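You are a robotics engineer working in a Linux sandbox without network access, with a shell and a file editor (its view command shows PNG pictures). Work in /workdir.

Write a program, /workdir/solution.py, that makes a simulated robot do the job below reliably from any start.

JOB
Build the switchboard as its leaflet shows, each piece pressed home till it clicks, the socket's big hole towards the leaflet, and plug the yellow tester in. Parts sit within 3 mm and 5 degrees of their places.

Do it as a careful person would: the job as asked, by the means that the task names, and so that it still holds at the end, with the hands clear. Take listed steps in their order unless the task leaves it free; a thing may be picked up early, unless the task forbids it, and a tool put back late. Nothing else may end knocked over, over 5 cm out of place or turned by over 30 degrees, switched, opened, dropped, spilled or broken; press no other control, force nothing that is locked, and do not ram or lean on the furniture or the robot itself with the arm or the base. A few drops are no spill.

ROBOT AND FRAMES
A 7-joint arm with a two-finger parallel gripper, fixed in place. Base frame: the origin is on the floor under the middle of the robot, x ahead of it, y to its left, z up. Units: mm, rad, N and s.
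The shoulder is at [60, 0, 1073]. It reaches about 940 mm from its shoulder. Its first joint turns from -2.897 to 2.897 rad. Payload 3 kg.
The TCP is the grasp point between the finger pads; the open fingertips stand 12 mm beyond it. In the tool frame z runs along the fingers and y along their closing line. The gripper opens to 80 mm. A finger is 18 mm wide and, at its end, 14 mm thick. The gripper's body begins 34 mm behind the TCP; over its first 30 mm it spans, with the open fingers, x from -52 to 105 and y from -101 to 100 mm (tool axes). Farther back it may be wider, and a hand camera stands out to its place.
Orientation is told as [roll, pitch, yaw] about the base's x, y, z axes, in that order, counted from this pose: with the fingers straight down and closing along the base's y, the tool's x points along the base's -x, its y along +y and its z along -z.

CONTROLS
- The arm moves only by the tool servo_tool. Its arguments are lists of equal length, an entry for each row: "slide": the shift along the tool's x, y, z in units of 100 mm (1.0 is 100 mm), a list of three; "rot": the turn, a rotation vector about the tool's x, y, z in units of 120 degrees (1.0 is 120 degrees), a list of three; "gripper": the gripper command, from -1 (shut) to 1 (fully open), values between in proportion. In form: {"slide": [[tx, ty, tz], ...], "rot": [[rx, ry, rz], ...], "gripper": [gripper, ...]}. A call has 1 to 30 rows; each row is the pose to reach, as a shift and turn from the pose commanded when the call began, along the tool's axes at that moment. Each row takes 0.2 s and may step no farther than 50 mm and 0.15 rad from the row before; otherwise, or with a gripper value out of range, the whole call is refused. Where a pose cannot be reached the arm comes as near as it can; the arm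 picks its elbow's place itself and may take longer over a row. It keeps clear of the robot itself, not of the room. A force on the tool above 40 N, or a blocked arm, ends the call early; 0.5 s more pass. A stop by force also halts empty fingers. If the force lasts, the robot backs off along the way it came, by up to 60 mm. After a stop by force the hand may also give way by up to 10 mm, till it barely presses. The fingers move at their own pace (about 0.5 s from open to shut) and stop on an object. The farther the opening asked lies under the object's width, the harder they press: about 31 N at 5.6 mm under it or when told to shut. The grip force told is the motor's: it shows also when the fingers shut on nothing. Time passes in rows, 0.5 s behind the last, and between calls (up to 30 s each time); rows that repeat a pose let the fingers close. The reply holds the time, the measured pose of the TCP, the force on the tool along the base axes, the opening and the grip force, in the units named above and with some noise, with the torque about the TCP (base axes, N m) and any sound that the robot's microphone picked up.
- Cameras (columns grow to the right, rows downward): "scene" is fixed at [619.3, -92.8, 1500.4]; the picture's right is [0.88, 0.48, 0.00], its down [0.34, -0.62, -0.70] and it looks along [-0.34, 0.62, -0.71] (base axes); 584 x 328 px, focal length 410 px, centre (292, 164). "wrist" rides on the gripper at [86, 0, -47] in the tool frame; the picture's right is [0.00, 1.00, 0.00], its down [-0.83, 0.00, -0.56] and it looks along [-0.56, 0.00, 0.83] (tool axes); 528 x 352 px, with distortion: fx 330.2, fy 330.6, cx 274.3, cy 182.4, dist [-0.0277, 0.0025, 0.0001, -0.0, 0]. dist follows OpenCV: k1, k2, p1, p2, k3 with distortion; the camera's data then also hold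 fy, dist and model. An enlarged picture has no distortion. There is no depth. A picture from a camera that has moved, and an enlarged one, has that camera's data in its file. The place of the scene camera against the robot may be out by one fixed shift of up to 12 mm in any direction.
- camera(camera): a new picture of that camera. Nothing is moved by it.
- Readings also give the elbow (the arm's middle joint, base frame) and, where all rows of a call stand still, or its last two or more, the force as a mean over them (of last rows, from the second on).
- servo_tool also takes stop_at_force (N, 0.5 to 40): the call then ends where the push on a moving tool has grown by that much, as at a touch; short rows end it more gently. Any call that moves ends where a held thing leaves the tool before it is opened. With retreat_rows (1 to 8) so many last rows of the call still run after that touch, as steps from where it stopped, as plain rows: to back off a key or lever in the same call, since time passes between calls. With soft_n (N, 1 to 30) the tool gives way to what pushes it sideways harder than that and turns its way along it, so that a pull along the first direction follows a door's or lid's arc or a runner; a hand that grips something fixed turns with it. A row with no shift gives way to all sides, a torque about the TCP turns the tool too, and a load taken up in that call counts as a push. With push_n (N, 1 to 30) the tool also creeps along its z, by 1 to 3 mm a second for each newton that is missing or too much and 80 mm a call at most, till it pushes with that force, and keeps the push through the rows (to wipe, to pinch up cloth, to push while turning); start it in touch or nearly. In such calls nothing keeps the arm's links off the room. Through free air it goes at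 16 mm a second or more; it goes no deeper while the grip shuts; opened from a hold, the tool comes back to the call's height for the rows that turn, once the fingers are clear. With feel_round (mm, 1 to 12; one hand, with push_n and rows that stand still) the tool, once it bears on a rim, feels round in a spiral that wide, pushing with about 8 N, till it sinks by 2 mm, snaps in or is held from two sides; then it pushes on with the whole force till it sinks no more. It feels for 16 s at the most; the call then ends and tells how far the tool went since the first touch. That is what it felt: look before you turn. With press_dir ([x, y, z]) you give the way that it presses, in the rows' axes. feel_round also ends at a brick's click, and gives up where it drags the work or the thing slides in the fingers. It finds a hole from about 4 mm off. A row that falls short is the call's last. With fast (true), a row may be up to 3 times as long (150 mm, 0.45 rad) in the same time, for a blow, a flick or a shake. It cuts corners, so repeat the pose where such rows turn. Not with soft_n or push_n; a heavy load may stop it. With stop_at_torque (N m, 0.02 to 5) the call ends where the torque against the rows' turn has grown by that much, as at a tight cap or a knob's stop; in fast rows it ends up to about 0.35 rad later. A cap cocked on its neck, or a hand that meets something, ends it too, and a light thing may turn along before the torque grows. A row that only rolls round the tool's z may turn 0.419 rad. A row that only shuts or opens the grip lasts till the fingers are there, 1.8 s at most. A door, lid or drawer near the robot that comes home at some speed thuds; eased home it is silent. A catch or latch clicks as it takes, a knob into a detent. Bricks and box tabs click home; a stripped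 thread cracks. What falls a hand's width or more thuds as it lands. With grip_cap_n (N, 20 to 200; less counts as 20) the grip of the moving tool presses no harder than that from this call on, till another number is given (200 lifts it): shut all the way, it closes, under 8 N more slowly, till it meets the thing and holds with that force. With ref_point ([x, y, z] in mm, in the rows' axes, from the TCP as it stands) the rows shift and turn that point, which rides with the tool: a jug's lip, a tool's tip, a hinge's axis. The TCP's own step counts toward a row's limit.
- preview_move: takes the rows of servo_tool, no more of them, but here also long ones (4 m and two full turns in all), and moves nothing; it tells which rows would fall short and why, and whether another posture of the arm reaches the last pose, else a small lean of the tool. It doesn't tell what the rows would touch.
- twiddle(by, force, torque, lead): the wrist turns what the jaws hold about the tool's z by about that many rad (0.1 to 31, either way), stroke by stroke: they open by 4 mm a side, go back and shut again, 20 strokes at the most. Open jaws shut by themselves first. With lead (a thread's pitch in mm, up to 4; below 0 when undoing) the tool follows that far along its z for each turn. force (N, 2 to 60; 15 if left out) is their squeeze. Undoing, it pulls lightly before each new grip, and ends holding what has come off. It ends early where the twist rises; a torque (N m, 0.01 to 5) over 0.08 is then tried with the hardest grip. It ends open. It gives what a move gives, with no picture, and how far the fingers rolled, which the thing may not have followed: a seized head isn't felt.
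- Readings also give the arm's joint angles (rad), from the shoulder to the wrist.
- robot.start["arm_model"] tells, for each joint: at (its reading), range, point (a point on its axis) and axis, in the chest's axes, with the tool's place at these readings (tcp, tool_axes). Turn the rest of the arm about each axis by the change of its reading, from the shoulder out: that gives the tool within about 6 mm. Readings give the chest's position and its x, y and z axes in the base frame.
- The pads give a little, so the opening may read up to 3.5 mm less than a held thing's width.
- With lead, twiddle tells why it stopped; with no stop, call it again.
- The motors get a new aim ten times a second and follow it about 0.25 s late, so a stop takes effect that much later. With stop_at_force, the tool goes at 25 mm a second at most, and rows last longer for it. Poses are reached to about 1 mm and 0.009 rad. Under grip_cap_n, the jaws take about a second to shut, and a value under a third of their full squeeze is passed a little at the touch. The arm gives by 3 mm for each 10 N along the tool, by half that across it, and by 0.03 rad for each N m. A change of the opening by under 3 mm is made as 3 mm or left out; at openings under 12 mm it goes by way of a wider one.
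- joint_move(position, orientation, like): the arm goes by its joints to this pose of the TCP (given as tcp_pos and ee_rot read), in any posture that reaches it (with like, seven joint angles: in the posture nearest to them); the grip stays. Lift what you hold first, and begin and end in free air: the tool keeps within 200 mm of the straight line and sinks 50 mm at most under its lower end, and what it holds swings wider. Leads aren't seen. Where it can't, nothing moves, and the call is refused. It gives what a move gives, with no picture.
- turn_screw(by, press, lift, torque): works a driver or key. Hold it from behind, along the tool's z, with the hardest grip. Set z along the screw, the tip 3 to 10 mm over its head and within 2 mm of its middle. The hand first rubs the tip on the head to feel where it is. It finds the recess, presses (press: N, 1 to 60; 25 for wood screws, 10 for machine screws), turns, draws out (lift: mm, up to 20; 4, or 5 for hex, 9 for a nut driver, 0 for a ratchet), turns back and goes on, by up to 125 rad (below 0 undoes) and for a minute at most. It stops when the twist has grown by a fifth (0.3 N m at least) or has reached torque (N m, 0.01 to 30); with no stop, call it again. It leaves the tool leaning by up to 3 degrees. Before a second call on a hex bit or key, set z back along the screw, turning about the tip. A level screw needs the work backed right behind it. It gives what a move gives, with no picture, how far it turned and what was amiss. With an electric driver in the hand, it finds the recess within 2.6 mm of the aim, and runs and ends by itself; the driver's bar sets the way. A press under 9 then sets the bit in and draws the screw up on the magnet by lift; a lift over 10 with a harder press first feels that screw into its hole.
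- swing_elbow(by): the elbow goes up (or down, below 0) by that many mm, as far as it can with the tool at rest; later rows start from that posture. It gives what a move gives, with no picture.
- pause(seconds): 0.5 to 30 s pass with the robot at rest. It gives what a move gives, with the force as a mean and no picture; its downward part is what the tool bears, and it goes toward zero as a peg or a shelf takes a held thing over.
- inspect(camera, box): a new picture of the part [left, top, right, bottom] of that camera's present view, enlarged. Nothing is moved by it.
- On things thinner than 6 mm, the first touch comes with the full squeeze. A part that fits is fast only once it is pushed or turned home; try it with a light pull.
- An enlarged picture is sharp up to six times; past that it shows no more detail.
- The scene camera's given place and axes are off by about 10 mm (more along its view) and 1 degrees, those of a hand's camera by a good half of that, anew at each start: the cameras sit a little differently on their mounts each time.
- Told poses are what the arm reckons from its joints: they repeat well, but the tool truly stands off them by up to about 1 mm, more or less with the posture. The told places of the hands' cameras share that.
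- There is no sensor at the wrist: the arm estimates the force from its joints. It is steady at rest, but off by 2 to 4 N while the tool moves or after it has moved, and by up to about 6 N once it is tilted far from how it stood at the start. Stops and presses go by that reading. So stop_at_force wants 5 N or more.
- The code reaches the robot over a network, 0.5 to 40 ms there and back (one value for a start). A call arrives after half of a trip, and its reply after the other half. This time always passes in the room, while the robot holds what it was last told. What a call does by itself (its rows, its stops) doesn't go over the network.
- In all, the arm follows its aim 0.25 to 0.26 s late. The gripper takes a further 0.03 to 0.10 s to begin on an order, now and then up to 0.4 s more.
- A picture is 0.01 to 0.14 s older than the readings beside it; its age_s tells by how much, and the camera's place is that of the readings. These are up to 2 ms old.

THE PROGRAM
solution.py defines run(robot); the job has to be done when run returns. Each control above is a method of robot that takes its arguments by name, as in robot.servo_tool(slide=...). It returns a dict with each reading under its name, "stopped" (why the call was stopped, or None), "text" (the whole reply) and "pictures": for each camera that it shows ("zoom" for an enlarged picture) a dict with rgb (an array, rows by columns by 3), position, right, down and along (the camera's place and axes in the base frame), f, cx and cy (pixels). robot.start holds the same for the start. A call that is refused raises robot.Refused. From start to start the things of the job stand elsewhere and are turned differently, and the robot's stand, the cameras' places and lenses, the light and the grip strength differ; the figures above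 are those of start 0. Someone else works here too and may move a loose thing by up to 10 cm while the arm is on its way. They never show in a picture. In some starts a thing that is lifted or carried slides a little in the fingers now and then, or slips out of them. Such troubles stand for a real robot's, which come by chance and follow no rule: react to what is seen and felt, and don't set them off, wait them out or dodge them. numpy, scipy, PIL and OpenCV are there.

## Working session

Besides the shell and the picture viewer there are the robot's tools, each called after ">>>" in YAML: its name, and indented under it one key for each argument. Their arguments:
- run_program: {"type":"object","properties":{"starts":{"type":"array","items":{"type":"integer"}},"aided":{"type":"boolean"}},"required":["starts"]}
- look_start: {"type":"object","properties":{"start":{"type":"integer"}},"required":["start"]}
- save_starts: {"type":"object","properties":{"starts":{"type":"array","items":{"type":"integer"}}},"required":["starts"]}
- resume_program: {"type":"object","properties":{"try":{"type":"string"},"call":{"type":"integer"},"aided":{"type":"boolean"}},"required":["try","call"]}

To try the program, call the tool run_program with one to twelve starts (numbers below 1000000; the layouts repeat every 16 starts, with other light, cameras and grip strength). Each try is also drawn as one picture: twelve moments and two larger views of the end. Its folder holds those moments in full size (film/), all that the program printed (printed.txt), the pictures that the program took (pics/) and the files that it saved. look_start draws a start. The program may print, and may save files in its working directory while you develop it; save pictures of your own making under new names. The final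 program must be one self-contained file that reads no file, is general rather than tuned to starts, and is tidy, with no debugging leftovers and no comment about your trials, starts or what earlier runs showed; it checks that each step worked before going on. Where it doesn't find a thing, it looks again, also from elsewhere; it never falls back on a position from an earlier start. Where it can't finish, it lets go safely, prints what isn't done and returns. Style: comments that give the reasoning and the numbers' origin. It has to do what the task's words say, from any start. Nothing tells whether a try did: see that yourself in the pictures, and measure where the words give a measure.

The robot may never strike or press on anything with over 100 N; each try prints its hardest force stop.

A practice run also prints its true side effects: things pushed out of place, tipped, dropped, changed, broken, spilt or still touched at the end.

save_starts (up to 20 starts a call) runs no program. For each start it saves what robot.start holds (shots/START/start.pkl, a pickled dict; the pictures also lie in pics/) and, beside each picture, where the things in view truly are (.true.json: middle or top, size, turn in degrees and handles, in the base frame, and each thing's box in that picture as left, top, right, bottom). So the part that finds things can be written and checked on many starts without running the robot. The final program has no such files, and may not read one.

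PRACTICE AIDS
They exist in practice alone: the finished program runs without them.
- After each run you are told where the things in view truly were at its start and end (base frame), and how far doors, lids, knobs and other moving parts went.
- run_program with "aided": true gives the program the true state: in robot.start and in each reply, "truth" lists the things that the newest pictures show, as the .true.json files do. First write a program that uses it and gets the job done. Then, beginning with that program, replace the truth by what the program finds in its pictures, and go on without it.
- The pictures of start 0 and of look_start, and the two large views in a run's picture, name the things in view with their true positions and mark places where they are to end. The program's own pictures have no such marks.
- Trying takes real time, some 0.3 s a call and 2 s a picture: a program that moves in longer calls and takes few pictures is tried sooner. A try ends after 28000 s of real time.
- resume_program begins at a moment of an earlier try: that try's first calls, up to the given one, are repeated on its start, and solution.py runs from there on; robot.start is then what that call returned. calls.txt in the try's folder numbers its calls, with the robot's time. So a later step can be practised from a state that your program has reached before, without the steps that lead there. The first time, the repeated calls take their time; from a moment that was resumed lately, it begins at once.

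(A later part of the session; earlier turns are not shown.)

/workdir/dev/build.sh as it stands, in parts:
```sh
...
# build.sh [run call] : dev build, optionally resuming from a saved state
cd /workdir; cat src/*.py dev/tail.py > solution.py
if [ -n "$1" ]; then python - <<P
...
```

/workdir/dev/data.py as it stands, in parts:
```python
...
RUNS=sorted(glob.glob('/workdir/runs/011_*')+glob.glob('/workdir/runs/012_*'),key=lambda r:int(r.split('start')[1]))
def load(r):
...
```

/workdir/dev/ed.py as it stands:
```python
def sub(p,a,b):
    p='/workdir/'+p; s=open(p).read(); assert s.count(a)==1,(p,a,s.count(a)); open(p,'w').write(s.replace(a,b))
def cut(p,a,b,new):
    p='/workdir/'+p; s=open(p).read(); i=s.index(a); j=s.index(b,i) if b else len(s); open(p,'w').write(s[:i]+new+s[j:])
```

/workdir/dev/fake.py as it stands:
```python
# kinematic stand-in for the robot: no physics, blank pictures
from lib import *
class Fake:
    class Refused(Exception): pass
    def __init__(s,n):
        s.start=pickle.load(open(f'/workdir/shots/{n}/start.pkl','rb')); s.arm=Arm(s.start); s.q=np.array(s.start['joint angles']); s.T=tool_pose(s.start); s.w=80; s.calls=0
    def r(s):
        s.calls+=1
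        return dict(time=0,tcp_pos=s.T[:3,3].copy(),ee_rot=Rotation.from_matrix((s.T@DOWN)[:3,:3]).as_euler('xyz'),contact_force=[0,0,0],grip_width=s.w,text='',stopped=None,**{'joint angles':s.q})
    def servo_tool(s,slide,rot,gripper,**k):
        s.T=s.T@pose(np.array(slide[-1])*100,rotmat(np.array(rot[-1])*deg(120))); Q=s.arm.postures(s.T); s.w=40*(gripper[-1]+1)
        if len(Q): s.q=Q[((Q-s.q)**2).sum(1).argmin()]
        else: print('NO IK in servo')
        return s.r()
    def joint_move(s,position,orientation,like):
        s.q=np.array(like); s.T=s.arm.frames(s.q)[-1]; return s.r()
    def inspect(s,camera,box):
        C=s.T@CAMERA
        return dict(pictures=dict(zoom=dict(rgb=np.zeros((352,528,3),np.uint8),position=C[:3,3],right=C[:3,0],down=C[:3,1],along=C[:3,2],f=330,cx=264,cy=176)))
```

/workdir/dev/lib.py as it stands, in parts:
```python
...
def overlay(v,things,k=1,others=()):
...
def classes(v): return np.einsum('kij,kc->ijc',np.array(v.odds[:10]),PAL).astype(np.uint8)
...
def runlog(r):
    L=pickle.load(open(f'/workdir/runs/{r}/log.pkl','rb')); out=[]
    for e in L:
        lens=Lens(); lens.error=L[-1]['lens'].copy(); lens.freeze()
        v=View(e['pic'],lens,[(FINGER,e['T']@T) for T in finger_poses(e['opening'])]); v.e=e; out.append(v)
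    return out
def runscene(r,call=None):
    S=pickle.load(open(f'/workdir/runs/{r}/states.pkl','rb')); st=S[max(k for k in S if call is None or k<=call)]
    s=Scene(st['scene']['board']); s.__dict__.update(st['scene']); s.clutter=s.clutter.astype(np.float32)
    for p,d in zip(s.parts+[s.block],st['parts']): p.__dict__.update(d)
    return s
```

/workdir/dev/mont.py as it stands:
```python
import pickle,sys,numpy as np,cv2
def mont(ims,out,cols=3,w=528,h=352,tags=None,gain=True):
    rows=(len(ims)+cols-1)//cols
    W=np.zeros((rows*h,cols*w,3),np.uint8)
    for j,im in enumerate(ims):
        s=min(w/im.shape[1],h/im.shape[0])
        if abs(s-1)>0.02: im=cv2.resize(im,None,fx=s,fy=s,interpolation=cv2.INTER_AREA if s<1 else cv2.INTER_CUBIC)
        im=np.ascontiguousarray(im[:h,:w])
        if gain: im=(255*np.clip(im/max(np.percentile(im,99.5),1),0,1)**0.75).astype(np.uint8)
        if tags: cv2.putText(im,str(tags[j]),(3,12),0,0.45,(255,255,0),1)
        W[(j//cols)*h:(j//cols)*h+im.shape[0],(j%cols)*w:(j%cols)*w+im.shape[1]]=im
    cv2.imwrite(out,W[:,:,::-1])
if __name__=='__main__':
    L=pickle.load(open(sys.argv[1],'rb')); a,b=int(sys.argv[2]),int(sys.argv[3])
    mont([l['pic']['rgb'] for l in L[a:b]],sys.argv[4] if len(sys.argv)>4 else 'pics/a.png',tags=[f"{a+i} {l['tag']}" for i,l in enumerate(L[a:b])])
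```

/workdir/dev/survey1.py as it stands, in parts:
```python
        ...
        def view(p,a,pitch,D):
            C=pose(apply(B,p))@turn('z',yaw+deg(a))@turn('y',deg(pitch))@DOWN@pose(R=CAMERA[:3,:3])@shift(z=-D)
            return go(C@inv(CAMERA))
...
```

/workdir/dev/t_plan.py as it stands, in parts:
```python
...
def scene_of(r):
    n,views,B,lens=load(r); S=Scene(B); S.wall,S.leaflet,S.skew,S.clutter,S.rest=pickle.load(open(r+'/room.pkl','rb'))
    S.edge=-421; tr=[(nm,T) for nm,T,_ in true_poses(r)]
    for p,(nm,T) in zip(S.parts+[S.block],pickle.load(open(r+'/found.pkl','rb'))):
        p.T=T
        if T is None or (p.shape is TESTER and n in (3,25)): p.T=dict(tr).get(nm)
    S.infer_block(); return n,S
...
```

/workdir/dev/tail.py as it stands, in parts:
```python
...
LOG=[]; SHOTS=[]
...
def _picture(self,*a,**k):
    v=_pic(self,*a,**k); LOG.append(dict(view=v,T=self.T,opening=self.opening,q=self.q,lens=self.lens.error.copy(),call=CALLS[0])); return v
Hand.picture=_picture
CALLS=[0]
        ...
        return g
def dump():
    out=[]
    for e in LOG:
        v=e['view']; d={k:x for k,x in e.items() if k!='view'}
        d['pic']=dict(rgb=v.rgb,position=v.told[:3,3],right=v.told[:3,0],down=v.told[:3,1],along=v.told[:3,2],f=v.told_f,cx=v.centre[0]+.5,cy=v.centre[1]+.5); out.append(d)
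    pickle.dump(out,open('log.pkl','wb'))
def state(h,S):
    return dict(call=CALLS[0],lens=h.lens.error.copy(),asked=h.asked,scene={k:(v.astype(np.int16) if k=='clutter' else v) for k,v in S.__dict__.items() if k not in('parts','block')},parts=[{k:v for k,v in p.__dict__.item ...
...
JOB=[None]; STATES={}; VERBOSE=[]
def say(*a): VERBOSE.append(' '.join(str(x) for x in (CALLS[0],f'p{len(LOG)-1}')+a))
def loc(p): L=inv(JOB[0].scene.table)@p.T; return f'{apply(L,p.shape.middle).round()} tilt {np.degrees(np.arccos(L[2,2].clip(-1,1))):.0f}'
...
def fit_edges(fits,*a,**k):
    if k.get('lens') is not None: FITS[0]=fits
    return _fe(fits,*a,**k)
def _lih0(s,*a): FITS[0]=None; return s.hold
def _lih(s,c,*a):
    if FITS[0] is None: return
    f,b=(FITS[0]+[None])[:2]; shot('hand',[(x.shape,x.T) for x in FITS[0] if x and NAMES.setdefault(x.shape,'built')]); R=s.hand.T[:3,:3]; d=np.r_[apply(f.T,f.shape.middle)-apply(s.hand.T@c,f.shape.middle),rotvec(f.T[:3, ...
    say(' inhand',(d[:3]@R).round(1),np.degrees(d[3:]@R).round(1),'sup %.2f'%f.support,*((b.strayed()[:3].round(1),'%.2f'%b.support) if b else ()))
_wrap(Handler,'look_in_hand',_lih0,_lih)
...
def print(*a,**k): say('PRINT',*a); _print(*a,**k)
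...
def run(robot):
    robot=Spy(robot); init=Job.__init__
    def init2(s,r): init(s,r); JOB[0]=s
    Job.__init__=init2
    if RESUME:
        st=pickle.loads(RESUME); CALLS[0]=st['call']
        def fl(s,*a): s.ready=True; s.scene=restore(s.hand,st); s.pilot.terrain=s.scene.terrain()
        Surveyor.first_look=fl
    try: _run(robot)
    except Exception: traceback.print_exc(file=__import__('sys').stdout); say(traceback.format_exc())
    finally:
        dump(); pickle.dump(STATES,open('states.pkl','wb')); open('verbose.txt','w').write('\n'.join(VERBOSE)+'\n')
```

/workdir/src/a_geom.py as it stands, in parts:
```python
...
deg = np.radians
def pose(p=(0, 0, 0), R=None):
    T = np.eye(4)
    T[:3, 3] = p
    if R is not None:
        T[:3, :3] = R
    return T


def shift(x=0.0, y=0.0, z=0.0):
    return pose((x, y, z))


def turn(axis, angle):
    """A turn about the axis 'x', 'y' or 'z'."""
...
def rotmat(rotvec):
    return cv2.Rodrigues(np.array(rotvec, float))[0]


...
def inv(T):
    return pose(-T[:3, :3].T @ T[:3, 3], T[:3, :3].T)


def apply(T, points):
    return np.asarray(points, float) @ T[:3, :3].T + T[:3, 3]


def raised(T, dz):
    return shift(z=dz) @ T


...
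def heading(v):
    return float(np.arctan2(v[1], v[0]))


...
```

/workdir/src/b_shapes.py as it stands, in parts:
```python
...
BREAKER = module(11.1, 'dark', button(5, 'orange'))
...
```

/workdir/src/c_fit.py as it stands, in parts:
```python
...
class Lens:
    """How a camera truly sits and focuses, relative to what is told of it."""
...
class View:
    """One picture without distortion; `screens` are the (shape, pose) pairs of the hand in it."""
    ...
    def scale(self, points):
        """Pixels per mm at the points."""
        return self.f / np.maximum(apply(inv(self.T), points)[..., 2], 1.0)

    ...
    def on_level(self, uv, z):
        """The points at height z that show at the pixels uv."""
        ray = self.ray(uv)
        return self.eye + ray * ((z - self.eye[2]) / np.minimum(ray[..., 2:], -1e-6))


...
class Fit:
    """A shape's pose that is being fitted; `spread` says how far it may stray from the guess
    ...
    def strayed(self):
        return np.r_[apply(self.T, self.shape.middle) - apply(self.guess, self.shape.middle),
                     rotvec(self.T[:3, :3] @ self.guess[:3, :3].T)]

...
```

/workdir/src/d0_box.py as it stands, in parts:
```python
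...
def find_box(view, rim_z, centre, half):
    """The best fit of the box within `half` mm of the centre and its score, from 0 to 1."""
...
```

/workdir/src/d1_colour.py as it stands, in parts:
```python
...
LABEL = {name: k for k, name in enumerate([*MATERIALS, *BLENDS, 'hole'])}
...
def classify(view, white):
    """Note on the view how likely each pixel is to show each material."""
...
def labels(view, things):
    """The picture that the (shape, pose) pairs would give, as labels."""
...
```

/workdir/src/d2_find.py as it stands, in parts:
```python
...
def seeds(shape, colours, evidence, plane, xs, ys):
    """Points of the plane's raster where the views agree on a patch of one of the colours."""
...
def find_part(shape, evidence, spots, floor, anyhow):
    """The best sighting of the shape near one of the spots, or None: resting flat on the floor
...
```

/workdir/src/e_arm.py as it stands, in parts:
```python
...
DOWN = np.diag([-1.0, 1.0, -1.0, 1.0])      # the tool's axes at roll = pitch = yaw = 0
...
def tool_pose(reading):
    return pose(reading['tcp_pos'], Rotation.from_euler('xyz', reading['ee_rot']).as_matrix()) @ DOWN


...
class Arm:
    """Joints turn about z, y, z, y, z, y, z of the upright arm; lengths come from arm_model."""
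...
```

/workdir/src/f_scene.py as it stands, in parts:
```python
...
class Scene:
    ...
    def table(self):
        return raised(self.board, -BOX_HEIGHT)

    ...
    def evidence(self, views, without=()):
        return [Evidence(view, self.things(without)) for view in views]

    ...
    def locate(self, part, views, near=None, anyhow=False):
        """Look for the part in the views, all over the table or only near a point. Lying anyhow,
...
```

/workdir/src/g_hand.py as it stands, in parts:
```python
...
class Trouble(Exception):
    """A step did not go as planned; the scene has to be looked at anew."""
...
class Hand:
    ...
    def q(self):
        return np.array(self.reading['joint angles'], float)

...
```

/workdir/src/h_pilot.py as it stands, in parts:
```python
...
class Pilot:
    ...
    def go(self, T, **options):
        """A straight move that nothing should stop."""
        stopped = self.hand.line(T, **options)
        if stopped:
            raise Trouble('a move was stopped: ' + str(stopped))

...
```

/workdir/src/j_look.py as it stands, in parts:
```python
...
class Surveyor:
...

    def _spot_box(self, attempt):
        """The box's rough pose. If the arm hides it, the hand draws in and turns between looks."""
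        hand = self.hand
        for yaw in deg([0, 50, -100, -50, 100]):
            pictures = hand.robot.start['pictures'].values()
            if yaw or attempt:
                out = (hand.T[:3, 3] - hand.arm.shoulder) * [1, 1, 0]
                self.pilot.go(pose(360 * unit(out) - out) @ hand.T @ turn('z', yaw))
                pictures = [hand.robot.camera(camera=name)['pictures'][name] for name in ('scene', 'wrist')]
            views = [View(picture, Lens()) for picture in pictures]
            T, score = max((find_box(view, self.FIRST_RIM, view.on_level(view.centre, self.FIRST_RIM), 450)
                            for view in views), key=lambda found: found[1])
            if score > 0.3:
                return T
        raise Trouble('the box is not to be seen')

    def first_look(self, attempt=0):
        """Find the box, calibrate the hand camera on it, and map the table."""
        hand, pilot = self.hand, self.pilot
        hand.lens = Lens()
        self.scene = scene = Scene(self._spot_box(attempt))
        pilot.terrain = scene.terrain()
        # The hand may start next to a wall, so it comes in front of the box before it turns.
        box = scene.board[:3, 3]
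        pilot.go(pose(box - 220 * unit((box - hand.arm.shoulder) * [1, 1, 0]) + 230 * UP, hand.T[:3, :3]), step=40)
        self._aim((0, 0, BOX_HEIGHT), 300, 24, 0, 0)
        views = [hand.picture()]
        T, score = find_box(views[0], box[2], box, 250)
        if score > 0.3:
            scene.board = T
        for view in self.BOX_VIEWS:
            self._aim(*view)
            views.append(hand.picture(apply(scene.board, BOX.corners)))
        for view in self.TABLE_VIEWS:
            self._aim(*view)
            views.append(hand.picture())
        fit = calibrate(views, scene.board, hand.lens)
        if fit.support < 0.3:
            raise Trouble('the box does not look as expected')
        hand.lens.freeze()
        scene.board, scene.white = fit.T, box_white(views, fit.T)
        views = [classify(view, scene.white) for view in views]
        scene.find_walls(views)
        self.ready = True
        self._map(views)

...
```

View /tmp/a.png

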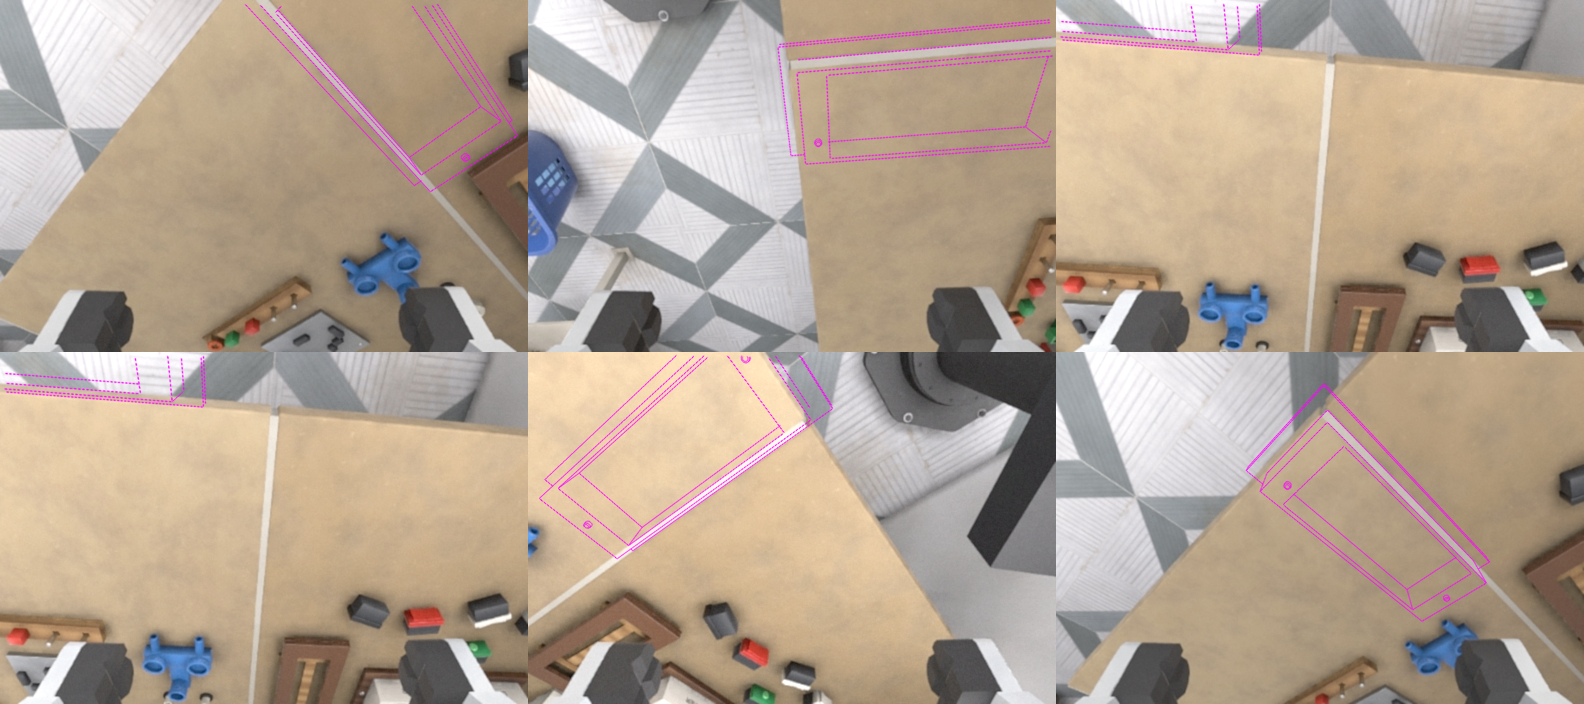

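```bash
cd /workdir; cat > dev/t_box.py <<'EOF'
from lib import *
import time
BX={0:(410,613),1:(670,95),2:(720,145),3:(640,-360),4:(670,195),5:(460,610),6:(720,145),7:(670,295),8:(720,295),9:(720,95),10:(770,145),11:(490,545),12:(670,245),13:(670,295),14:(670,195),15:(410,610)}
if __name__=='__main__':
  for i in sorted(int(d.split('/')[-1]) for d in glob.glob('/workdir/shots/*'))[int(sys.argv[1])::2]:
    s=pickle.load(open(f'/workdir/shots/{i}/start.pkl','rb')); out=[]
    for cam in ('scene','wrist'):
        v=View(s['pictures'][cam],Lens()); c=v.on_level(v.centre,770)
        T,sc=find_box(v,770,c,450); ok=T is not None and np.linalg.norm(T[:2,3]-BX[i%16])<45
        out.append(f"{sc:.2f}{'+' if ok else '-'}")
        if cam=='scene': out.append('%.2f'%v.scale(np.array([*BX[i%16],770.])))
    print(i,*out,end=' | ')
EOF
cd dev; (python t_box.py 0 > /tmp/p1.txt 2>&1 &); python t_box.py 1 > /tmp/p2.txt 2>&1; sleep 3; cat /tmp/p1.txt /tmp/p2.txt; cd ..; dev/e <<'EOF'
from t_plan import *
print()
for r in RUNS:
    n,S=scene_of(r); s=pickle.load(open(f'/workdir/shots/{n}/start.pkl','rb')); a=Arm(s); T=tool_pose(s); B=inv(S.table)
    print(n%16,'sh',apply(B,a.shoulder).round()[:2],'tcp',apply(B,T[:3,3]).round(),'r %.0f'%np.linalg.norm((T[:3,3]-a.shoulder)[:2]),'bearing %.0f box %.0f'%(np.degrees(heading(T[:3,3]-a.shoulder)),np.degrees(heading(S.board[:3,3]-a.shoulder))), 'yaw %.0f'%np.degrees(s['ee_rot'][2]))
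EOF
```

```text
0 0.84+ 0.40 0.27+ | 2 0.63+ 0.26 0.41+ | 4 0.83+ 0.33 0.31+ | 6 0.75+ 0.43 0.71+ | 8 0.48+ 0.34 0.41+ | 10 0.62+ 0.34 0.46+ | 12 0.81+ 0.33 0.34+ | 14 0.90+ 0.44 0.25+ | 16 0.91+ 0.42 0.53+ | 18 0.12- 0.20 0.52+ | 20 0.60+ 0.42 0.44+ | 22 0.88+ 0.40 0.31+ | 24 0.79+ 0.34 0.62+ | 26 0.81+ 0.40 0.37+ | 28 0.90+ 0.39 0.61+ | 30 0.39+ 0.35 0.64+ | 32 0.72+ 0.39 0.76+ | 34 0.81+ 0.43 0.40+ | 36 0.81+ 0.40 0.88+ | 38 0.77+ 0.42 0.39+ | 40 0.58+ 0.34 0.30+ | 42 0.79+ 0.41 0.18- | 44 0.40+ 0.43 0.65+ | 46 0.42+ 0.43 0.60+ | 48 0.88+ 0.43 0.47+ | 50 0.79+ 0.40 0.63+ | 52 0.90+ 0.34 0.35+ | 54 0.92+ 0.39 0.27+ | 1 0.44+ 0.43 0.65+ | 3 0.67+ 0.42 0.39+ | 5 0.88+ 0.34 0.16- | 7 0.87+ 0.37 0.42+ | 9 0.75+ 0.41 0.69+ | 11 0.78+ 0.36 0.14- | 13 0.36+ 0.34 0.44+ | 15 0.57+ 0.26 0.18- | 17 0.79+ 0.42 0.23- | 19 0.77+ 0.42 0.74+ | 21 0.78+ 0.46 0.71+ | 23 0.61+ 0.41 0.63+ | 25 0.65+ 0.41 0.61+ | 27 0.80+ 0.32 0.18- | 29 0.71+ 0.42 0.73+ | 31 0.70+ 0.42 0.23+ | 33 0.44+ 0.41 0.72+ | 35 0.79+ 0.34 0.01- | 37 0.09- 0.16 0.20- | 39 0.71+ 0.33 0.83+ | 41 0.43+ 0.41 0.65+ | 43 0.87+ 0.36 0.23+ | 45 0.82+ 0.31 0.22- | 47 0.28+ 0.26 0.15- | 49 0.77+ 0.42 0.31+ | 51 0.04- 0.26 0.47+ | 53 0.89+ 0.44 0.73+ | 55 0.86+ 0.44 0.36+ | 
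0 sh [ 187. -676.] tcp [-165. -479.  316.] r 404 bearing 106 box 60 yaw 0
1 sh [  95. -610.] tcp [ -41. -233.  286.] r 401 bearing 20 box 9 yaw -0
2 sh [ 143. -659.] tcp [ 267. -303.  276.] r 377 bearing -19 box 12 yaw -0
3 sh [ 153. -676.] tcp [ 412. -316.  346.] r 443 bearing -81 box -32 yaw 0
4 sh [ 193. -611.] tcp [ 343. -185.  350.] r 451 bearing -19 box 18 yaw 0
5 sh [ 137. -727.] tcp [-209. -391.  274.] r 482 bearing 91 box 56 yaw 0
6 sh [ 143. -660.] tcp [-189. -281.  363.] r 504 bearing 41 box 12 yaw 0
7 sh [ 294. -609.] tcp [ 366. -174.  280.] r 441 bearing -9 box 26 yaw 0
8 sh [ 295. -659.] tcp [-125. -349.  340.] r 522 bearing 54 box 24 yaw 0
9 sh [  94. -660.] tcp [-200. -333.  344.] r 439 bearing 42 box 8 yaw 0
10 sh [ 144. -711.] tcp [ 293. -315.  303.] r 423 bearing -21 box 12 yaw 0
11 sh [  87. -677.] tcp [-210. -397.  302.] r 408 bearing 92 box 52 yaw -0
12 sh [ 244. -609.] tcp [ -70. -400.  273.] r 378 bearing 56 box 22 yaw 0
13 sh [ 296. -609.] tcp [ -43. -322.  342.] r 444 bearing 50 box 26 yaw 0
14 sh [ 195. -610.] tcp [ 199. -133.  317.] r 477 bearing -0 box 18 yaw -0
15 sh [ 187. -676.] tcp [-156. -440.  299.] r 417 bearing 100 box 60 yaw 0
```

```bash
cd /workdir; dev/e <<'EOF'
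from ed import *
cut('src/j_look.py',"    def _spot_box(","    def first_look",'''    def _spot_box(self, attempt):
        """The box's rough pose. If the first pictures don't show it, the hand draws in from the
        walls, rises and looks round. True finds score 0.3 and more, false ones less than 0.25."""
        def search(pictures):
            views = [View(picture, Lens()) for picture in pictures]
            return [find_box(view, self.FIRST_RIM, view.on_level(view.centre, self.FIRST_RIM), 450) for view in views]

        hand, shoulder = self.hand, self.hand.arm.shoulder
        found = [] if attempt else search(hand.robot.start['pictures'].values())
        perch = pose(shoulder) @ turn('z', heading(hand.T[:3, 3] - shoulder)) @ shift(300, 0, 160)
        for yaw in deg([0, 45, -45]):
            if attempt or max(score for _, score in found) < 0.3:
                self.pilot.go(pose(perch[:3, 3], hand.T[:3, :3]))
                self.pilot.go(perch @ turn('z', yaw) @ DOWN @ turn('y', deg(-12)))
                found += search(hand.robot.camera(camera=name)['pictures'][name] for name in ('scene', 'wrist'))
        T, score = max(found, key=lambda find: find[1])
        if score < 0.3 - 0.02 * attempt:
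            raise Trouble('the box is not to be seen')
        return T

''')
sub('dev/tail.py',"LOG.append(dict(view=v,","LOG and LOG[-1].pop('view',0); LOG.append(dict(view=v,pic=dict(rgb=v.rgb,position=v.told[:3,3],right=v.told[:3,0],down=v.told[:3,1],along=v.told[:3,2],f=v.told_f,cx=v.centre[0]+.5,cy=v.centre[1]+.5),")
cut('dev/tail.py',"def dump():","def state(",'''def dump():
    pickle.dump([{k:x for k,x in e.items() if k!='view'} for e in LOG],open('log.pkl','wb'))
''')
sub('dev/tail.py',"def say(*a): VERBOSE.append(' '.join(str(x) for x in (CALLS[0],f'p{len(LOG)-1}')+a))","def say(*a): open('verbose.txt','a').write(' '.join(str(x) for x in (CALLS[0],f'p{len(LOG)-1}')+a)+'\\n')")
sub('dev/tail.py',"; open('verbose.txt','w').write('\\n'.join(VERBOSE)+'\\n')","; say('peak MB',__import__('resource').getrusage(0).ru_maxrss//1024,'cpu',round(time.process_time()))")
sub('dev/tail.py',"def _lih0(s,*a): FITS[0]=None; return s.hold","def _lih0(s,*a): FITS[0]=None; return s.hold")
sub('dev/tail.py',"    say(' inhand'","    LOG[-1]['prior']=c; say(' inhand'")
EOF
cat > dev/t_hand.py <<'EOF'
from lib import *
import re
def cases(runs):
    for r in runs:
        L=runlog(r)
        for line in open(f'/workdir/runs/{r}/verbose.txt'):
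            m=re.match(r'\d+ p(\d+)\s+inhand \[(.*?)\] \[(.*?)\] sup ([\d.]+)',line)
            if not m: continue
            k=int(m[1]); v=L[k]; e=v.e; shape=globals()[e['things'][0][0]]; T=e['things'][0][1]
            d=np.array(m[2].split(),float); w=np.radians(np.array(m[3].split(),float))
            H=inv(e['T'])@T; mid=apply(H,shape.middle)
            prior=e.get('prior',pose(mid-d,rotmat(-w))@pose(-mid)@H)
            yield r,k,v,shape,prior,d,w,float(m[4]),len(e['things'])>1
def delta(f,tool): s=f.strayed(); R=tool[:3,:3]; return np.r_[(s[:3]@R)[[0,2]],np.degrees(s[3:]@R)[1]].round(1)
if __name__=='__main__':
  for r,k,v,shape,prior,d,w,sup,mount in cases(sys.argv[1:]):
    tool=v.e['T']; out=[]
    for sl,tw in ((0.5,0.005),(1,0.015),(6,0.3)):
        f=Fit(shape,tool@prior,(sl,0.15,sl,.03,tw,.03),tool[:3,:3]); fit_edges([f],[v],(3,1.5,1,0.6)); out.append(f'{delta(f,tool)} {f.support:.2f}')
    print(r[-4:],k,v.e['things'][0][0][:3],'M' if mount else 'L',*out,'| was',np.degrees(w[1]).round(1),sup)
EOF
python dev/t_hand.py 017_start35 017_start46 015_start4 015_start15 | sed 's/  */ /g'
```

```text
rt35 16 BRE L [ 0. 0.1 -0. ] 0.28 [-0.5 -0.2 -0.1] 0.28 [-0.9 -0.7 -5.5] 0.57 | was -5.5 0.57
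rt35 18 GRI M [-0.1 -0.1 -0.2] 0.80 [-0.2 -0.1 -0.3] 0.81 [-0.2 -0.1 -0.3] 0.81 | was -0.4 0.81
rt35 20 SWI L [ 0.1 -0.1 0. ] 0.64 [ 0.2 -0.2 0. ] 0.65 [-0.1 -1. -6.1] 0.68 | was -5.8 0.61
rt35 31 SWI L [ 0.2 0.2 -0. ] 0.67 [ 0.2 0.1 -0.1] 0.67 [-0.3 -1.6 -9.6] 0.73 | was -9.5 0.72
rt35 45 POW L [ 0. -0.1 0. ] 0.65 [ 0.1 -0.2 0. ] 0.65 [ -0.4 -2.2 -15.4] 0.67 | was -15.5 0.71
rt46 16 GRI M [ 0.8 -0.1 -0.2] 0.80 [ 0.9 -0.2 -0.2] 0.81 [ 0.9 -0.2 -0.3] 0.81 | was -0.3 0.81
rt46 18 SWI L [-0.1 -0.2 -0. ] 0.62 [-0.1 -0.3 -0.1] 0.61 [ 0.4 -0.8 -0.4] 0.61 | was -0.3 0.63
rt46 20 SWI L [0.1 0.1 0.1] 0.75 [0.2 0.1 0.4] 0.76 [0.2 0.3 1. ] 0.77 | was 0.9 0.8
rt46 22 SWI M [-0.2 -0.2 0. ] 0.58 [ 0.1 -0.7 0.5] 0.63 [ 1.4 -2. -0.3] 0.63 | was 1.3 0.65
rt46 24 SWI M [-0.3 -0.4 -0. ] 0.71 [-0.2 -0.5 -0.2] 0.71 [ 0.3 -0.3 4.6] 0.64 | was 1.1 0.7
rt46 39 SOC L [ 0.4 0.2 -0.1] 0.76 [ 0.5 0. -0.3] 0.77 [0.5 0.1 1. ] 0.75 | was -0.5 0.83
rt46 41 BEL L [ 0. 0. -0.] 0.70 [ 0.1 -0. -0.1] 0.70 [ 0.2 -0.2 -0.4] 0.71 | was -0.6 0.72
rt46 43 BEL L [ 0.2 0. -0.1] 0.70 [ 0.3 -0. -0.2] 0.70 [ 1.2 -0.7 0.3] 0.69 | was 2.4 0.76
rt46 45 BEL M [-0.3 -0.2 -0.1] 0.62 [-0.5 -0.1 -0.3] 0.62 [-0.6 -0.1 -0.4] 0.62 | was -0.4 0.75
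rt46 47 BRE L [-0.2 0. -0. ] 0.68 [-0.5 0.3 -0.3] 0.71 [ 0.5 -1.5 -4.8] 0.82 | was -4.9 0.82
rt46 61 BRE L [-0.2 0. -0. ] 0.69 [-0.5 0.1 -0.2] 0.72 [-0. -1.1 -3.8] 0.77 | was -4.2 0.78
rt46 87 BRE L [-0.1 -0.2 -0.2] 0.75 [-0.2 -0.2 -0.6] 0.78 [1.1 0.2 7.4] 0.78 | was -2.9 0.83
rt46 89 BRE M [0.5 0.1 0. ] 0.71 [ 0.8 -0.1 0.1] 0.75 [ 1.1 -0.3 0.1] 0.77 | was 0.1 0.8
rt46 91 LAM L [-0.4 -0.4 -0. ] 0.79 [-0.3 -0.2 1. ] 0.83 [-0.2 -0.3 1.1] 0.82 | was 1.1 0.83
rt46 93 LAM M [-0.3 -0.2 -0. ] 0.78 [-0.3 -0.2 -0.1] 0.77 [-0.4 -0.2 -0.1] 0.77 | was -0.1 0.81
rt46 95 POW L [-0.1 -0.2 0. ] 0.65 [-0.1 -0.2 0.1] 0.66 [ 2.4 -2.1 0.9] 0.76 | was -0.1 0.81
rt46 97 POW M [-0.3 -0.2 0. ] 0.72 [-0.3 -0.2 0.1] 0.73 [-0.3 -0.2 0.7] 0.73 | was 0.7 0.73
rt46 99 SOC M [ 0.1 -0.2 -0. ] 0.78 [ 0.1 -0.3 -0.2] 0.79 [ 0.1 -0.1 0.8] 0.79 | was 0.6 0.83
rt46 111 COV M [ 0.4 -0.2 0.1] 0.71 [ 0.8 -0.3 0.1] 0.75 [ 1.1 -1.2 -0.1] 0.71 | was 0.1 0.78
rt46 113 TES M [-0.3 -0.4 0. ] 0.79 [-0.1 -0.7 -0. ] 0.82 [ 0.6 -1. -2.1] 0.74 | was -2.1 0.74
art4 20 GRI M [-0.9 -0.1 -0.2] 0.75 [-1. -0. -0.4] 0.76 [-1.1 0. -0.5] 0.76 | was -0.5 0.76
art4 22 SWI L [-0.2 -0.3 0.1] 0.59 [-0. -0.9 -0.5] 0.64 [ 0.4 -1.3 -0.6] 0.65 | was -0.9 0.7
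art4 24 SWI M [0.3 0.3 0.1] 0.58 [0.2 0.3 0.2] 0.59 [ 2.7 -2.2 -1.5] 0.68 | was -0.2 0.71
art4 36 SWI L [0.1 0.4 0. ] 0.47 [0. 0.5 0.3] 0.47 [-0. 0.5 1. ] 0.47 | was 2.1 0.53
art4 38 SWI L [-0. -0.5 -0.1] 0.74 [ 0.2 -0.7 -0.3] 0.76 [ 0.4 -0.8 -0.3] 0.77 | was -0.3 0.77
art4 40 SWI M [0. 0. 0.] 0.48 [ 0.3 -0.3 0.3] 0.53 [ 2.2 -2.4 -1. ] 0.68 | was -1.0 0.68
art4 42 BEL L [ 0.3 0.2 -0. ] 0.67 [ 0.5 -0.2 -0.8] 0.72 [ 0.1 0.1 -1.2] 0.75 | was -1.9 0.74
art4 44 BEL M [-0.3 -0.2 -0.1] 0.54 [-0.2 -0.3 -0.4] 0.56 [ 1.1 -1.8 -1.3] 0.62 | was -0.7 0.71
art4 46 BRE L [0. 0.6 0.2] 0.74 [-0.3 0.9 0.2] 0.76 [-0.7 1.2 -0.1] 0.77 | was -0.0 0.77
art4 48 BRE M [-0.1 -0.2 0. ] 0.55 [-0. -0.3 0.2] 0.55 [-0.4 -0.1 2.3] 0.58 | was 2.4 0.73
art4 50 LAM L [-0. 0.2 0. ] 0.67 [-0.2 0.3 -0. ] 0.67 [-0.6 0.6 -0.3] 0.67 | was 8.0 0.79
art4 52 LAM M [-0. -0.3 -0.1] 0.64 [ 0. -0.4 -0.7] 0.67 [ 0.1 -0.4 -1. ] 0.68 | was -1.5 0.69
art4 54 POW L [-0.1 -0.2 -0.2] 0.68 [-0.7 0.1 -0.5] 0.68 [-1.8 0.8 -0.7] 0.70 | was 5.9 0.69
art4 56 POW M [ 0.1 -0.3 0.1] 0.64 [ 0.4 -0.6 0.3] 0.68 [ 1.9 -2.1 -0.8] 0.69 | was 0.4 0.73
art4 58 SOC L [0.4 0.6 0. ] 0.77 [0.3 0.8 0.4] 0.82 [0.3 0.8 0.6] 0.82 | was 0.6 0.83
art4 60 SOC M [0.3 0.2 0.1] 0.69 [0.4 0.1 0.2] 0.69 [ 0.6 -0.1 0.5] 0.68 | was 0.3 0.79
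art4 62 COV M [-0. 0.8 -0. ] 0.61 [-0. 1.6 0.3] 0.70 [0.6 2.4 0.2] 0.81 | was 0.2 0.82
art4 70 TES L [-0.2 0.2 -0.1] 0.72 [-0.4 0.4 -0.2] 0.74 [-0.7 0.7 -0.1] 0.74 | was -0.1 0.74
art4 82 TES L [ 0.8 0.9 -0.1] 0.66 [ 0.8 0.9 -0.3] 0.69 [ 1. 0.5 -1.5] 0.74 | was -1.2 0.73
rt15 29 SWI L [0. 0. 0.] 0.35 [0.1 0. 0. ] 0.35 [ 1.4 -0.1 -0.2] 0.37 | was 1.4 0.57
rt15 35 GRI M [-0.7 -0.6 -0. ] 0.76 [-0.9 -0.6 -0.4] 0.78 [-1.2 -0.7 -0.9] 0.79 | was -0.9 0.8
rt15 37 SWI L [-0. 0. -0.] 0.21 [ 0.5 0.8 -0.1] 0.55 [-1.5 1.3 -5.9] 0.70 | was -1.3 0.69
rt15 39 SWI M [-0.2 -0. -0. ] 0.59 [-0.2 -0. -0. ] 0.58 [ 2.3 -2.5 -0.7] 0.68 | was 1.0 0.74
rt15 64 SWI L [ 0.1 0.1 -0. ] 0.30 [-0.4 -0.5 0.1] 0.46 [ -2.5 -0.9 -10.8] 0.68 | was -11.2 0.81
rt15 76 SWI M [0.3 0.3 0. ] 0.67 [ 0.4 0.3 -0. ] 0.67 [ 1.2 -0.7 1. ] 0.62 | was 1.9 0.68
rt15 78 BEL L [ 0.1 0.1 -0. ] 0.62 [ 0.1 0.1 -0.1] 0.63 [ -0.5 -1.5 -10.3] 0.81 | was -10.3 0.82
rt15 80 BEL M [ 0.1 0.2 -0.1] 0.50 [ 1. -0.1 0.5] 0.60 [ 1.5 -0.5 0.8] 0.59 | was 2.0 0.7
rt15 82 BRE L [-0.1 -0.2 0. ] 0.73 [-0. -0.3 -0. ] 0.73 [ 1. -1.3 -3.6] 0.84 | was -3.7 0.85
rt15 84 BRE L [-0.1 -0.1 -0. ] 0.83 [-0.2 -0. -0.1] 0.83 [-1.1 -0.1 -3.8] 0.89 | was -2.8 0.89
rt15 86 BRE M [0. 0.1 0. ] 0.67 [-0.1 0.2 0.1] 0.68 [-0.9 0.8 1.7] 0.70 | was 0.6 0.81
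rt15 92 LAM L [ 0. -0.1 0. ] 0.83 [ 0.1 -0.1 0. ] 0.83 [ 0.7 -1.1 -2.4] 0.85 | was -6.2 0.85
rt15 94 LAM M [-0. -0.1 0. ] 0.23 [-0. -0. 0.] 0.23 [3.4 0. 3.3] 0.53 | was -1.6 0.63
rt15 96 POW L [-0.1 -0.2 0. ] 0.74 [-0.1 -0.2 -0. ] 0.74 [-0.1 -0.2 -0. ] 0.74 | was 0.0 0.74
rt15 98 POW M [0.3 0.2 0. ] 0.59 [ 0.9 -0.3 0.2] 0.63 [ 2.8 -2. -1.3] 0.67 | was 1.1 0.77
rt15 100 SOC L [0.1 0.1 0. ] 0.49 [ 0.3 0.5 -0. ] 0.51 [0. 2.1 4.2] 0.79 | was 4.2 0.8
```

```bash
cd /workdir; dev/e <<'EOF'
from lib import *
ims=[]
for r in ('017_start46','017_start35','015_start15','015_start4','015_start14'):
    L=runlog(r); S=runscene(r)
    for k,v in enumerate(L):
        e=v.e
        if e.get('tag') in ('confirm','examine') and e['things'][0][0] in ('BREAKER','GRID'):
            shape=globals()[e['things'][0][0]]; T=e['things'][0][1]; classify(v,S.white)
            m=cv2.erode(np.uint8(labels(v,[(shape,T)])==LABEL['dark']),np.ones((3,3)))>0; m&=~v.covered
            if m.sum()<50: continue
            rgb=v.smooth[m]/S.white; lg=np.log(rgb+.03); li=np.log(rgb.mean(1)+.03)
            print(r[-2:],k,e['things'][0][0][:3],e['tag'][:3],'r %.3f b %.3f'%(np.median(lg[:,0]-lg[:,1]),np.median(lg[:,2]-lg[:,1])),np.percentile(li,[10,50,90]).round(2),'dark %.2f white %.2f table %.2f'%tuple(v.odds[LABEL[c]][m].mean() for c in ('dark','white','table')), 'img med %.2f'%np.median(np.log((v.smooth/S.white).mean(2)+.03)))
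            if r=='017_start46' and k in (46,73,14): ims.append(np.vstack([overlay(v,[(shape,T)]),classes(v)]))
cv2.imwrite('/tmp/a.png',np.hstack(ims)[...,::-1])
EOF
```

```text
46 14 BRE exa r -0.025 b 0.053 [-1.2  -0.88 -0.67] dark 0.90 white 0.08 table 0.00 img med -0.43
46 15 GRI con r -0.047 b 0.065 [-1.03 -0.65 -0.38] dark 0.89 white 0.06 table 0.00 img med -0.73
46 37 BRE exa r -0.026 b 0.052 [-1.21 -0.89 -0.68] dark 0.90 white 0.07 table 0.00 img med -0.43
46 46 BRE con r 0.032 b -0.051 [-2.13 -1.57 -0.5 ] dark 0.40 white 0.13 table 0.33 img med -0.45
46 59 BRE exa r -0.030 b 0.057 [-1.21 -0.95 -0.82] dark 0.94 white 0.03 table 0.00 img med -0.43
46 60 BRE con r 0.039 b -0.046 [-2.2  -1.73 -0.77] dark 0.49 white 0.05 table 0.32 img med -0.61
46 73 BRE exa r -0.002 b 0.020 [-1.8  -1.41 -1.02] dark 0.94 white 0.02 table 0.00 img med -0.35
46 85 BRE exa r -0.027 b 0.054 [-1.25 -0.94 -0.78] dark 0.94 white 0.04 table 0.00 img med -0.43
46 86 BRE con r 0.036 b -0.063 [-2.05 -1.58 -0.66] dark 0.45 white 0.07 table 0.36 img med -0.42
46 88 BRE con r -0.002 b 0.021 [-1.54 -1.31 -1.04] dark 0.80 white 0.02 table 0.08 img med -0.65
35 15 BRE con r -0.017 b 0.051 [-1.66 -1.19 -1.09] dark 0.90 white 0.02 table 0.04 img med -0.96
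35 17 GRI con r -0.046 b 0.076 [-1.11 -0.71 -0.47] dark 0.93 white 0.03 table 0.00 img med -0.94
15 34 GRI con r -0.046 b 0.064 [-1.17 -0.69 -0.37] dark 0.90 white 0.07 table 0.00 img med -0.95
15 56 BRE exa r -0.024 b 0.051 [-1.34 -1.2  -0.9 ] dark 0.87 white 0.03 table 0.06 img med -0.66
15 81 BRE con r -0.008 b 0.024 [-1.7  -1.4  -1.18] dark 0.79 white 0.01 table 0.11 img med -0.85
15 83 BRE con r 0.011 b -0.002 [-1.8  -1.39 -0.83] dark 0.65 white 0.07 table 0.17 img med -0.71
15 85 BRE con r -0.003 b 0.021 [-1.56 -1.37 -1.09] dark 0.82 white 0.02 table 0.07 img med -0.78
t4 14 BRE exa r -0.017 b 0.057 [-1.21 -1.09 -0.95] dark 0.90 white 0.02 table 0.04 img med -0.59
t4 19 GRI con r -0.049 b 0.081 [-0.76 -0.52 -0.38] dark 0.89 white 0.05 table 0.00 img med -0.82
t4 45 BRE con r 0.012 b 0.018 [-1.86 -1.23 -0.95] dark 0.64 white 0.05 table 0.14 img med -0.79
t4 47 BRE con r 0.002 b 0.030 [-1.42 -1.28 -1.05] dark 0.85 white 0.03 table 0.05 img med -0.80
14 22 GRI con r -0.057 b 0.081 [-0.98 -0.63 -0.52] dark 0.93 white 0.02 table 0.00 img med -0.78
14 46 BRE exa r -0.039 b 0.073 [-1.28 -1.1  -1.  ] dark 0.96 white 0.01 table 0.00 img med -0.62
```

View /tmp/a.png

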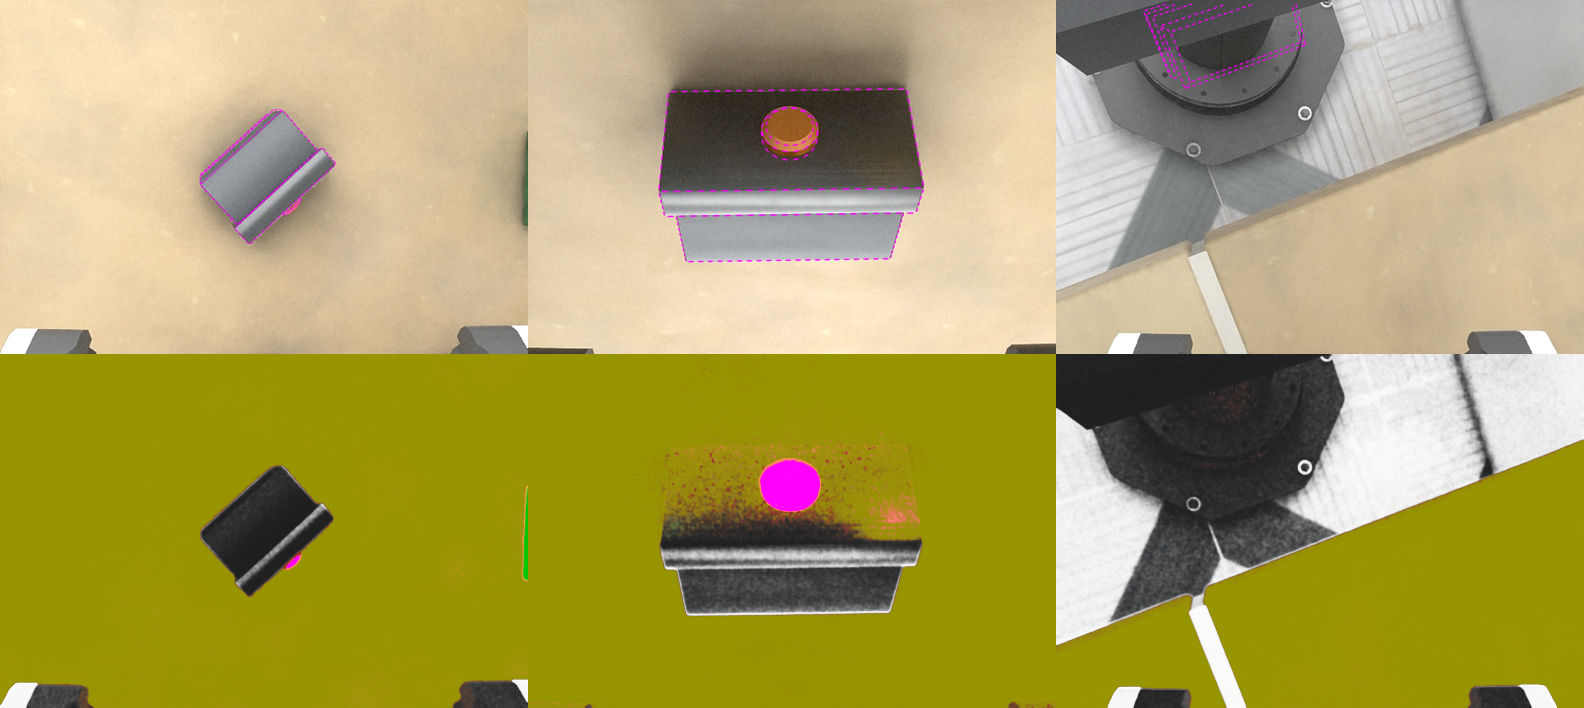

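```bash
cd /workdir; dev/e <<'EOF'
from lib import *
ims=[]
for r,call,ks,true in (('017_start46',417,range(62,68),(75,-244,11)),('017_start35',313,range(55,61),None)):
    L=runlog(r); S=runscene(r,call); views=[classify(L[k],S.white) for k in ks]; p=S.parts[4]
    print(r,'edge',S.edge,'last',apply(inv(S.table),p.middle).round(), [q.name for q in S.parts if q.mounted])
    m=apply(S.table,true) if true else p.middle
    ev=S.evidence(views,[p])
    xs, ys = np.arange(S.wall + 10, 460, 3.0), np.arange(S.edge, S.leaflet - 8, 3.0)
    print([apply(inv(S.table),x).round()[:2] for x in seeds(BREAKER,['orange','dark'],ev,raised(S.table,16),xs,ys)])
    s=find_part(BREAKER,ev,[m],S.table[2,3],False); print('at truth',s.support,s.share,s.score,apply(inv(S.table)@s.T,BREAKER.middle).round())
    s2=S.locate(p,views); print('locate',s2 and (s2.support,s2.share,s2.score,apply(inv(S.table)@s2.T,BREAKER.middle).round()))
    s2=S.locate(p,views,anyhow=True); print('anyhow',s2 and (s2.support,s2.share,s2.score,apply(inv(S.table)@s2.T,BREAKER.middle).round()))
    ims.append(np.vstack([np.hstack([overlay(v,[(BREAKER,s.T)]) for v in views[2:4]]+[classes(views[2])])]))
cv2.imwrite('/tmp/a.png',np.vstack(ims)[...,::-1])
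EOF
```

```text
017_start46 edge -429.5 last [ 195. -215.   11.] ['grid', 'first light switch', 'second light switch', 'bell button']
[array([  76., -225.]), array([  73., -246.]), array([ 268., -429.]), array([ 133., -429.]), array([ 73., -15.])]
at truth 0.22718498478564583 0.33146104432404416 242.9480225431842 [  74. -247.   16.]
locate (np.float64(0.2696054725128866), np.float64(0.6061585785720895), np.float64(288.5186800216189), array([ 246., -433.,   11.]))
anyhow (np.float64(0.376527633081462), np.float64(0.6186330717740453), np.float64(406.23470848031405), array([ 248., -430.,   13.]))
017_start35 edge -428.0 last [-135. -213.   10.] ['grid']
[array([ 97., 109.]), array([-209.,  -89.]), array([-134., -212.]), array([ 265., -428.]), array([ 76., -14.]), array([-86., -11.])]
at truth 0.3538451484452568 0.26691239416568496 423.66136526581687 [-135. -214.   10.]
locate None
anyhow (np.float64(0.21891626881889537), np.float64(0.6347488960952713), np.float64(535.9250064658116), array([ 68., -17.,  34.]))
```

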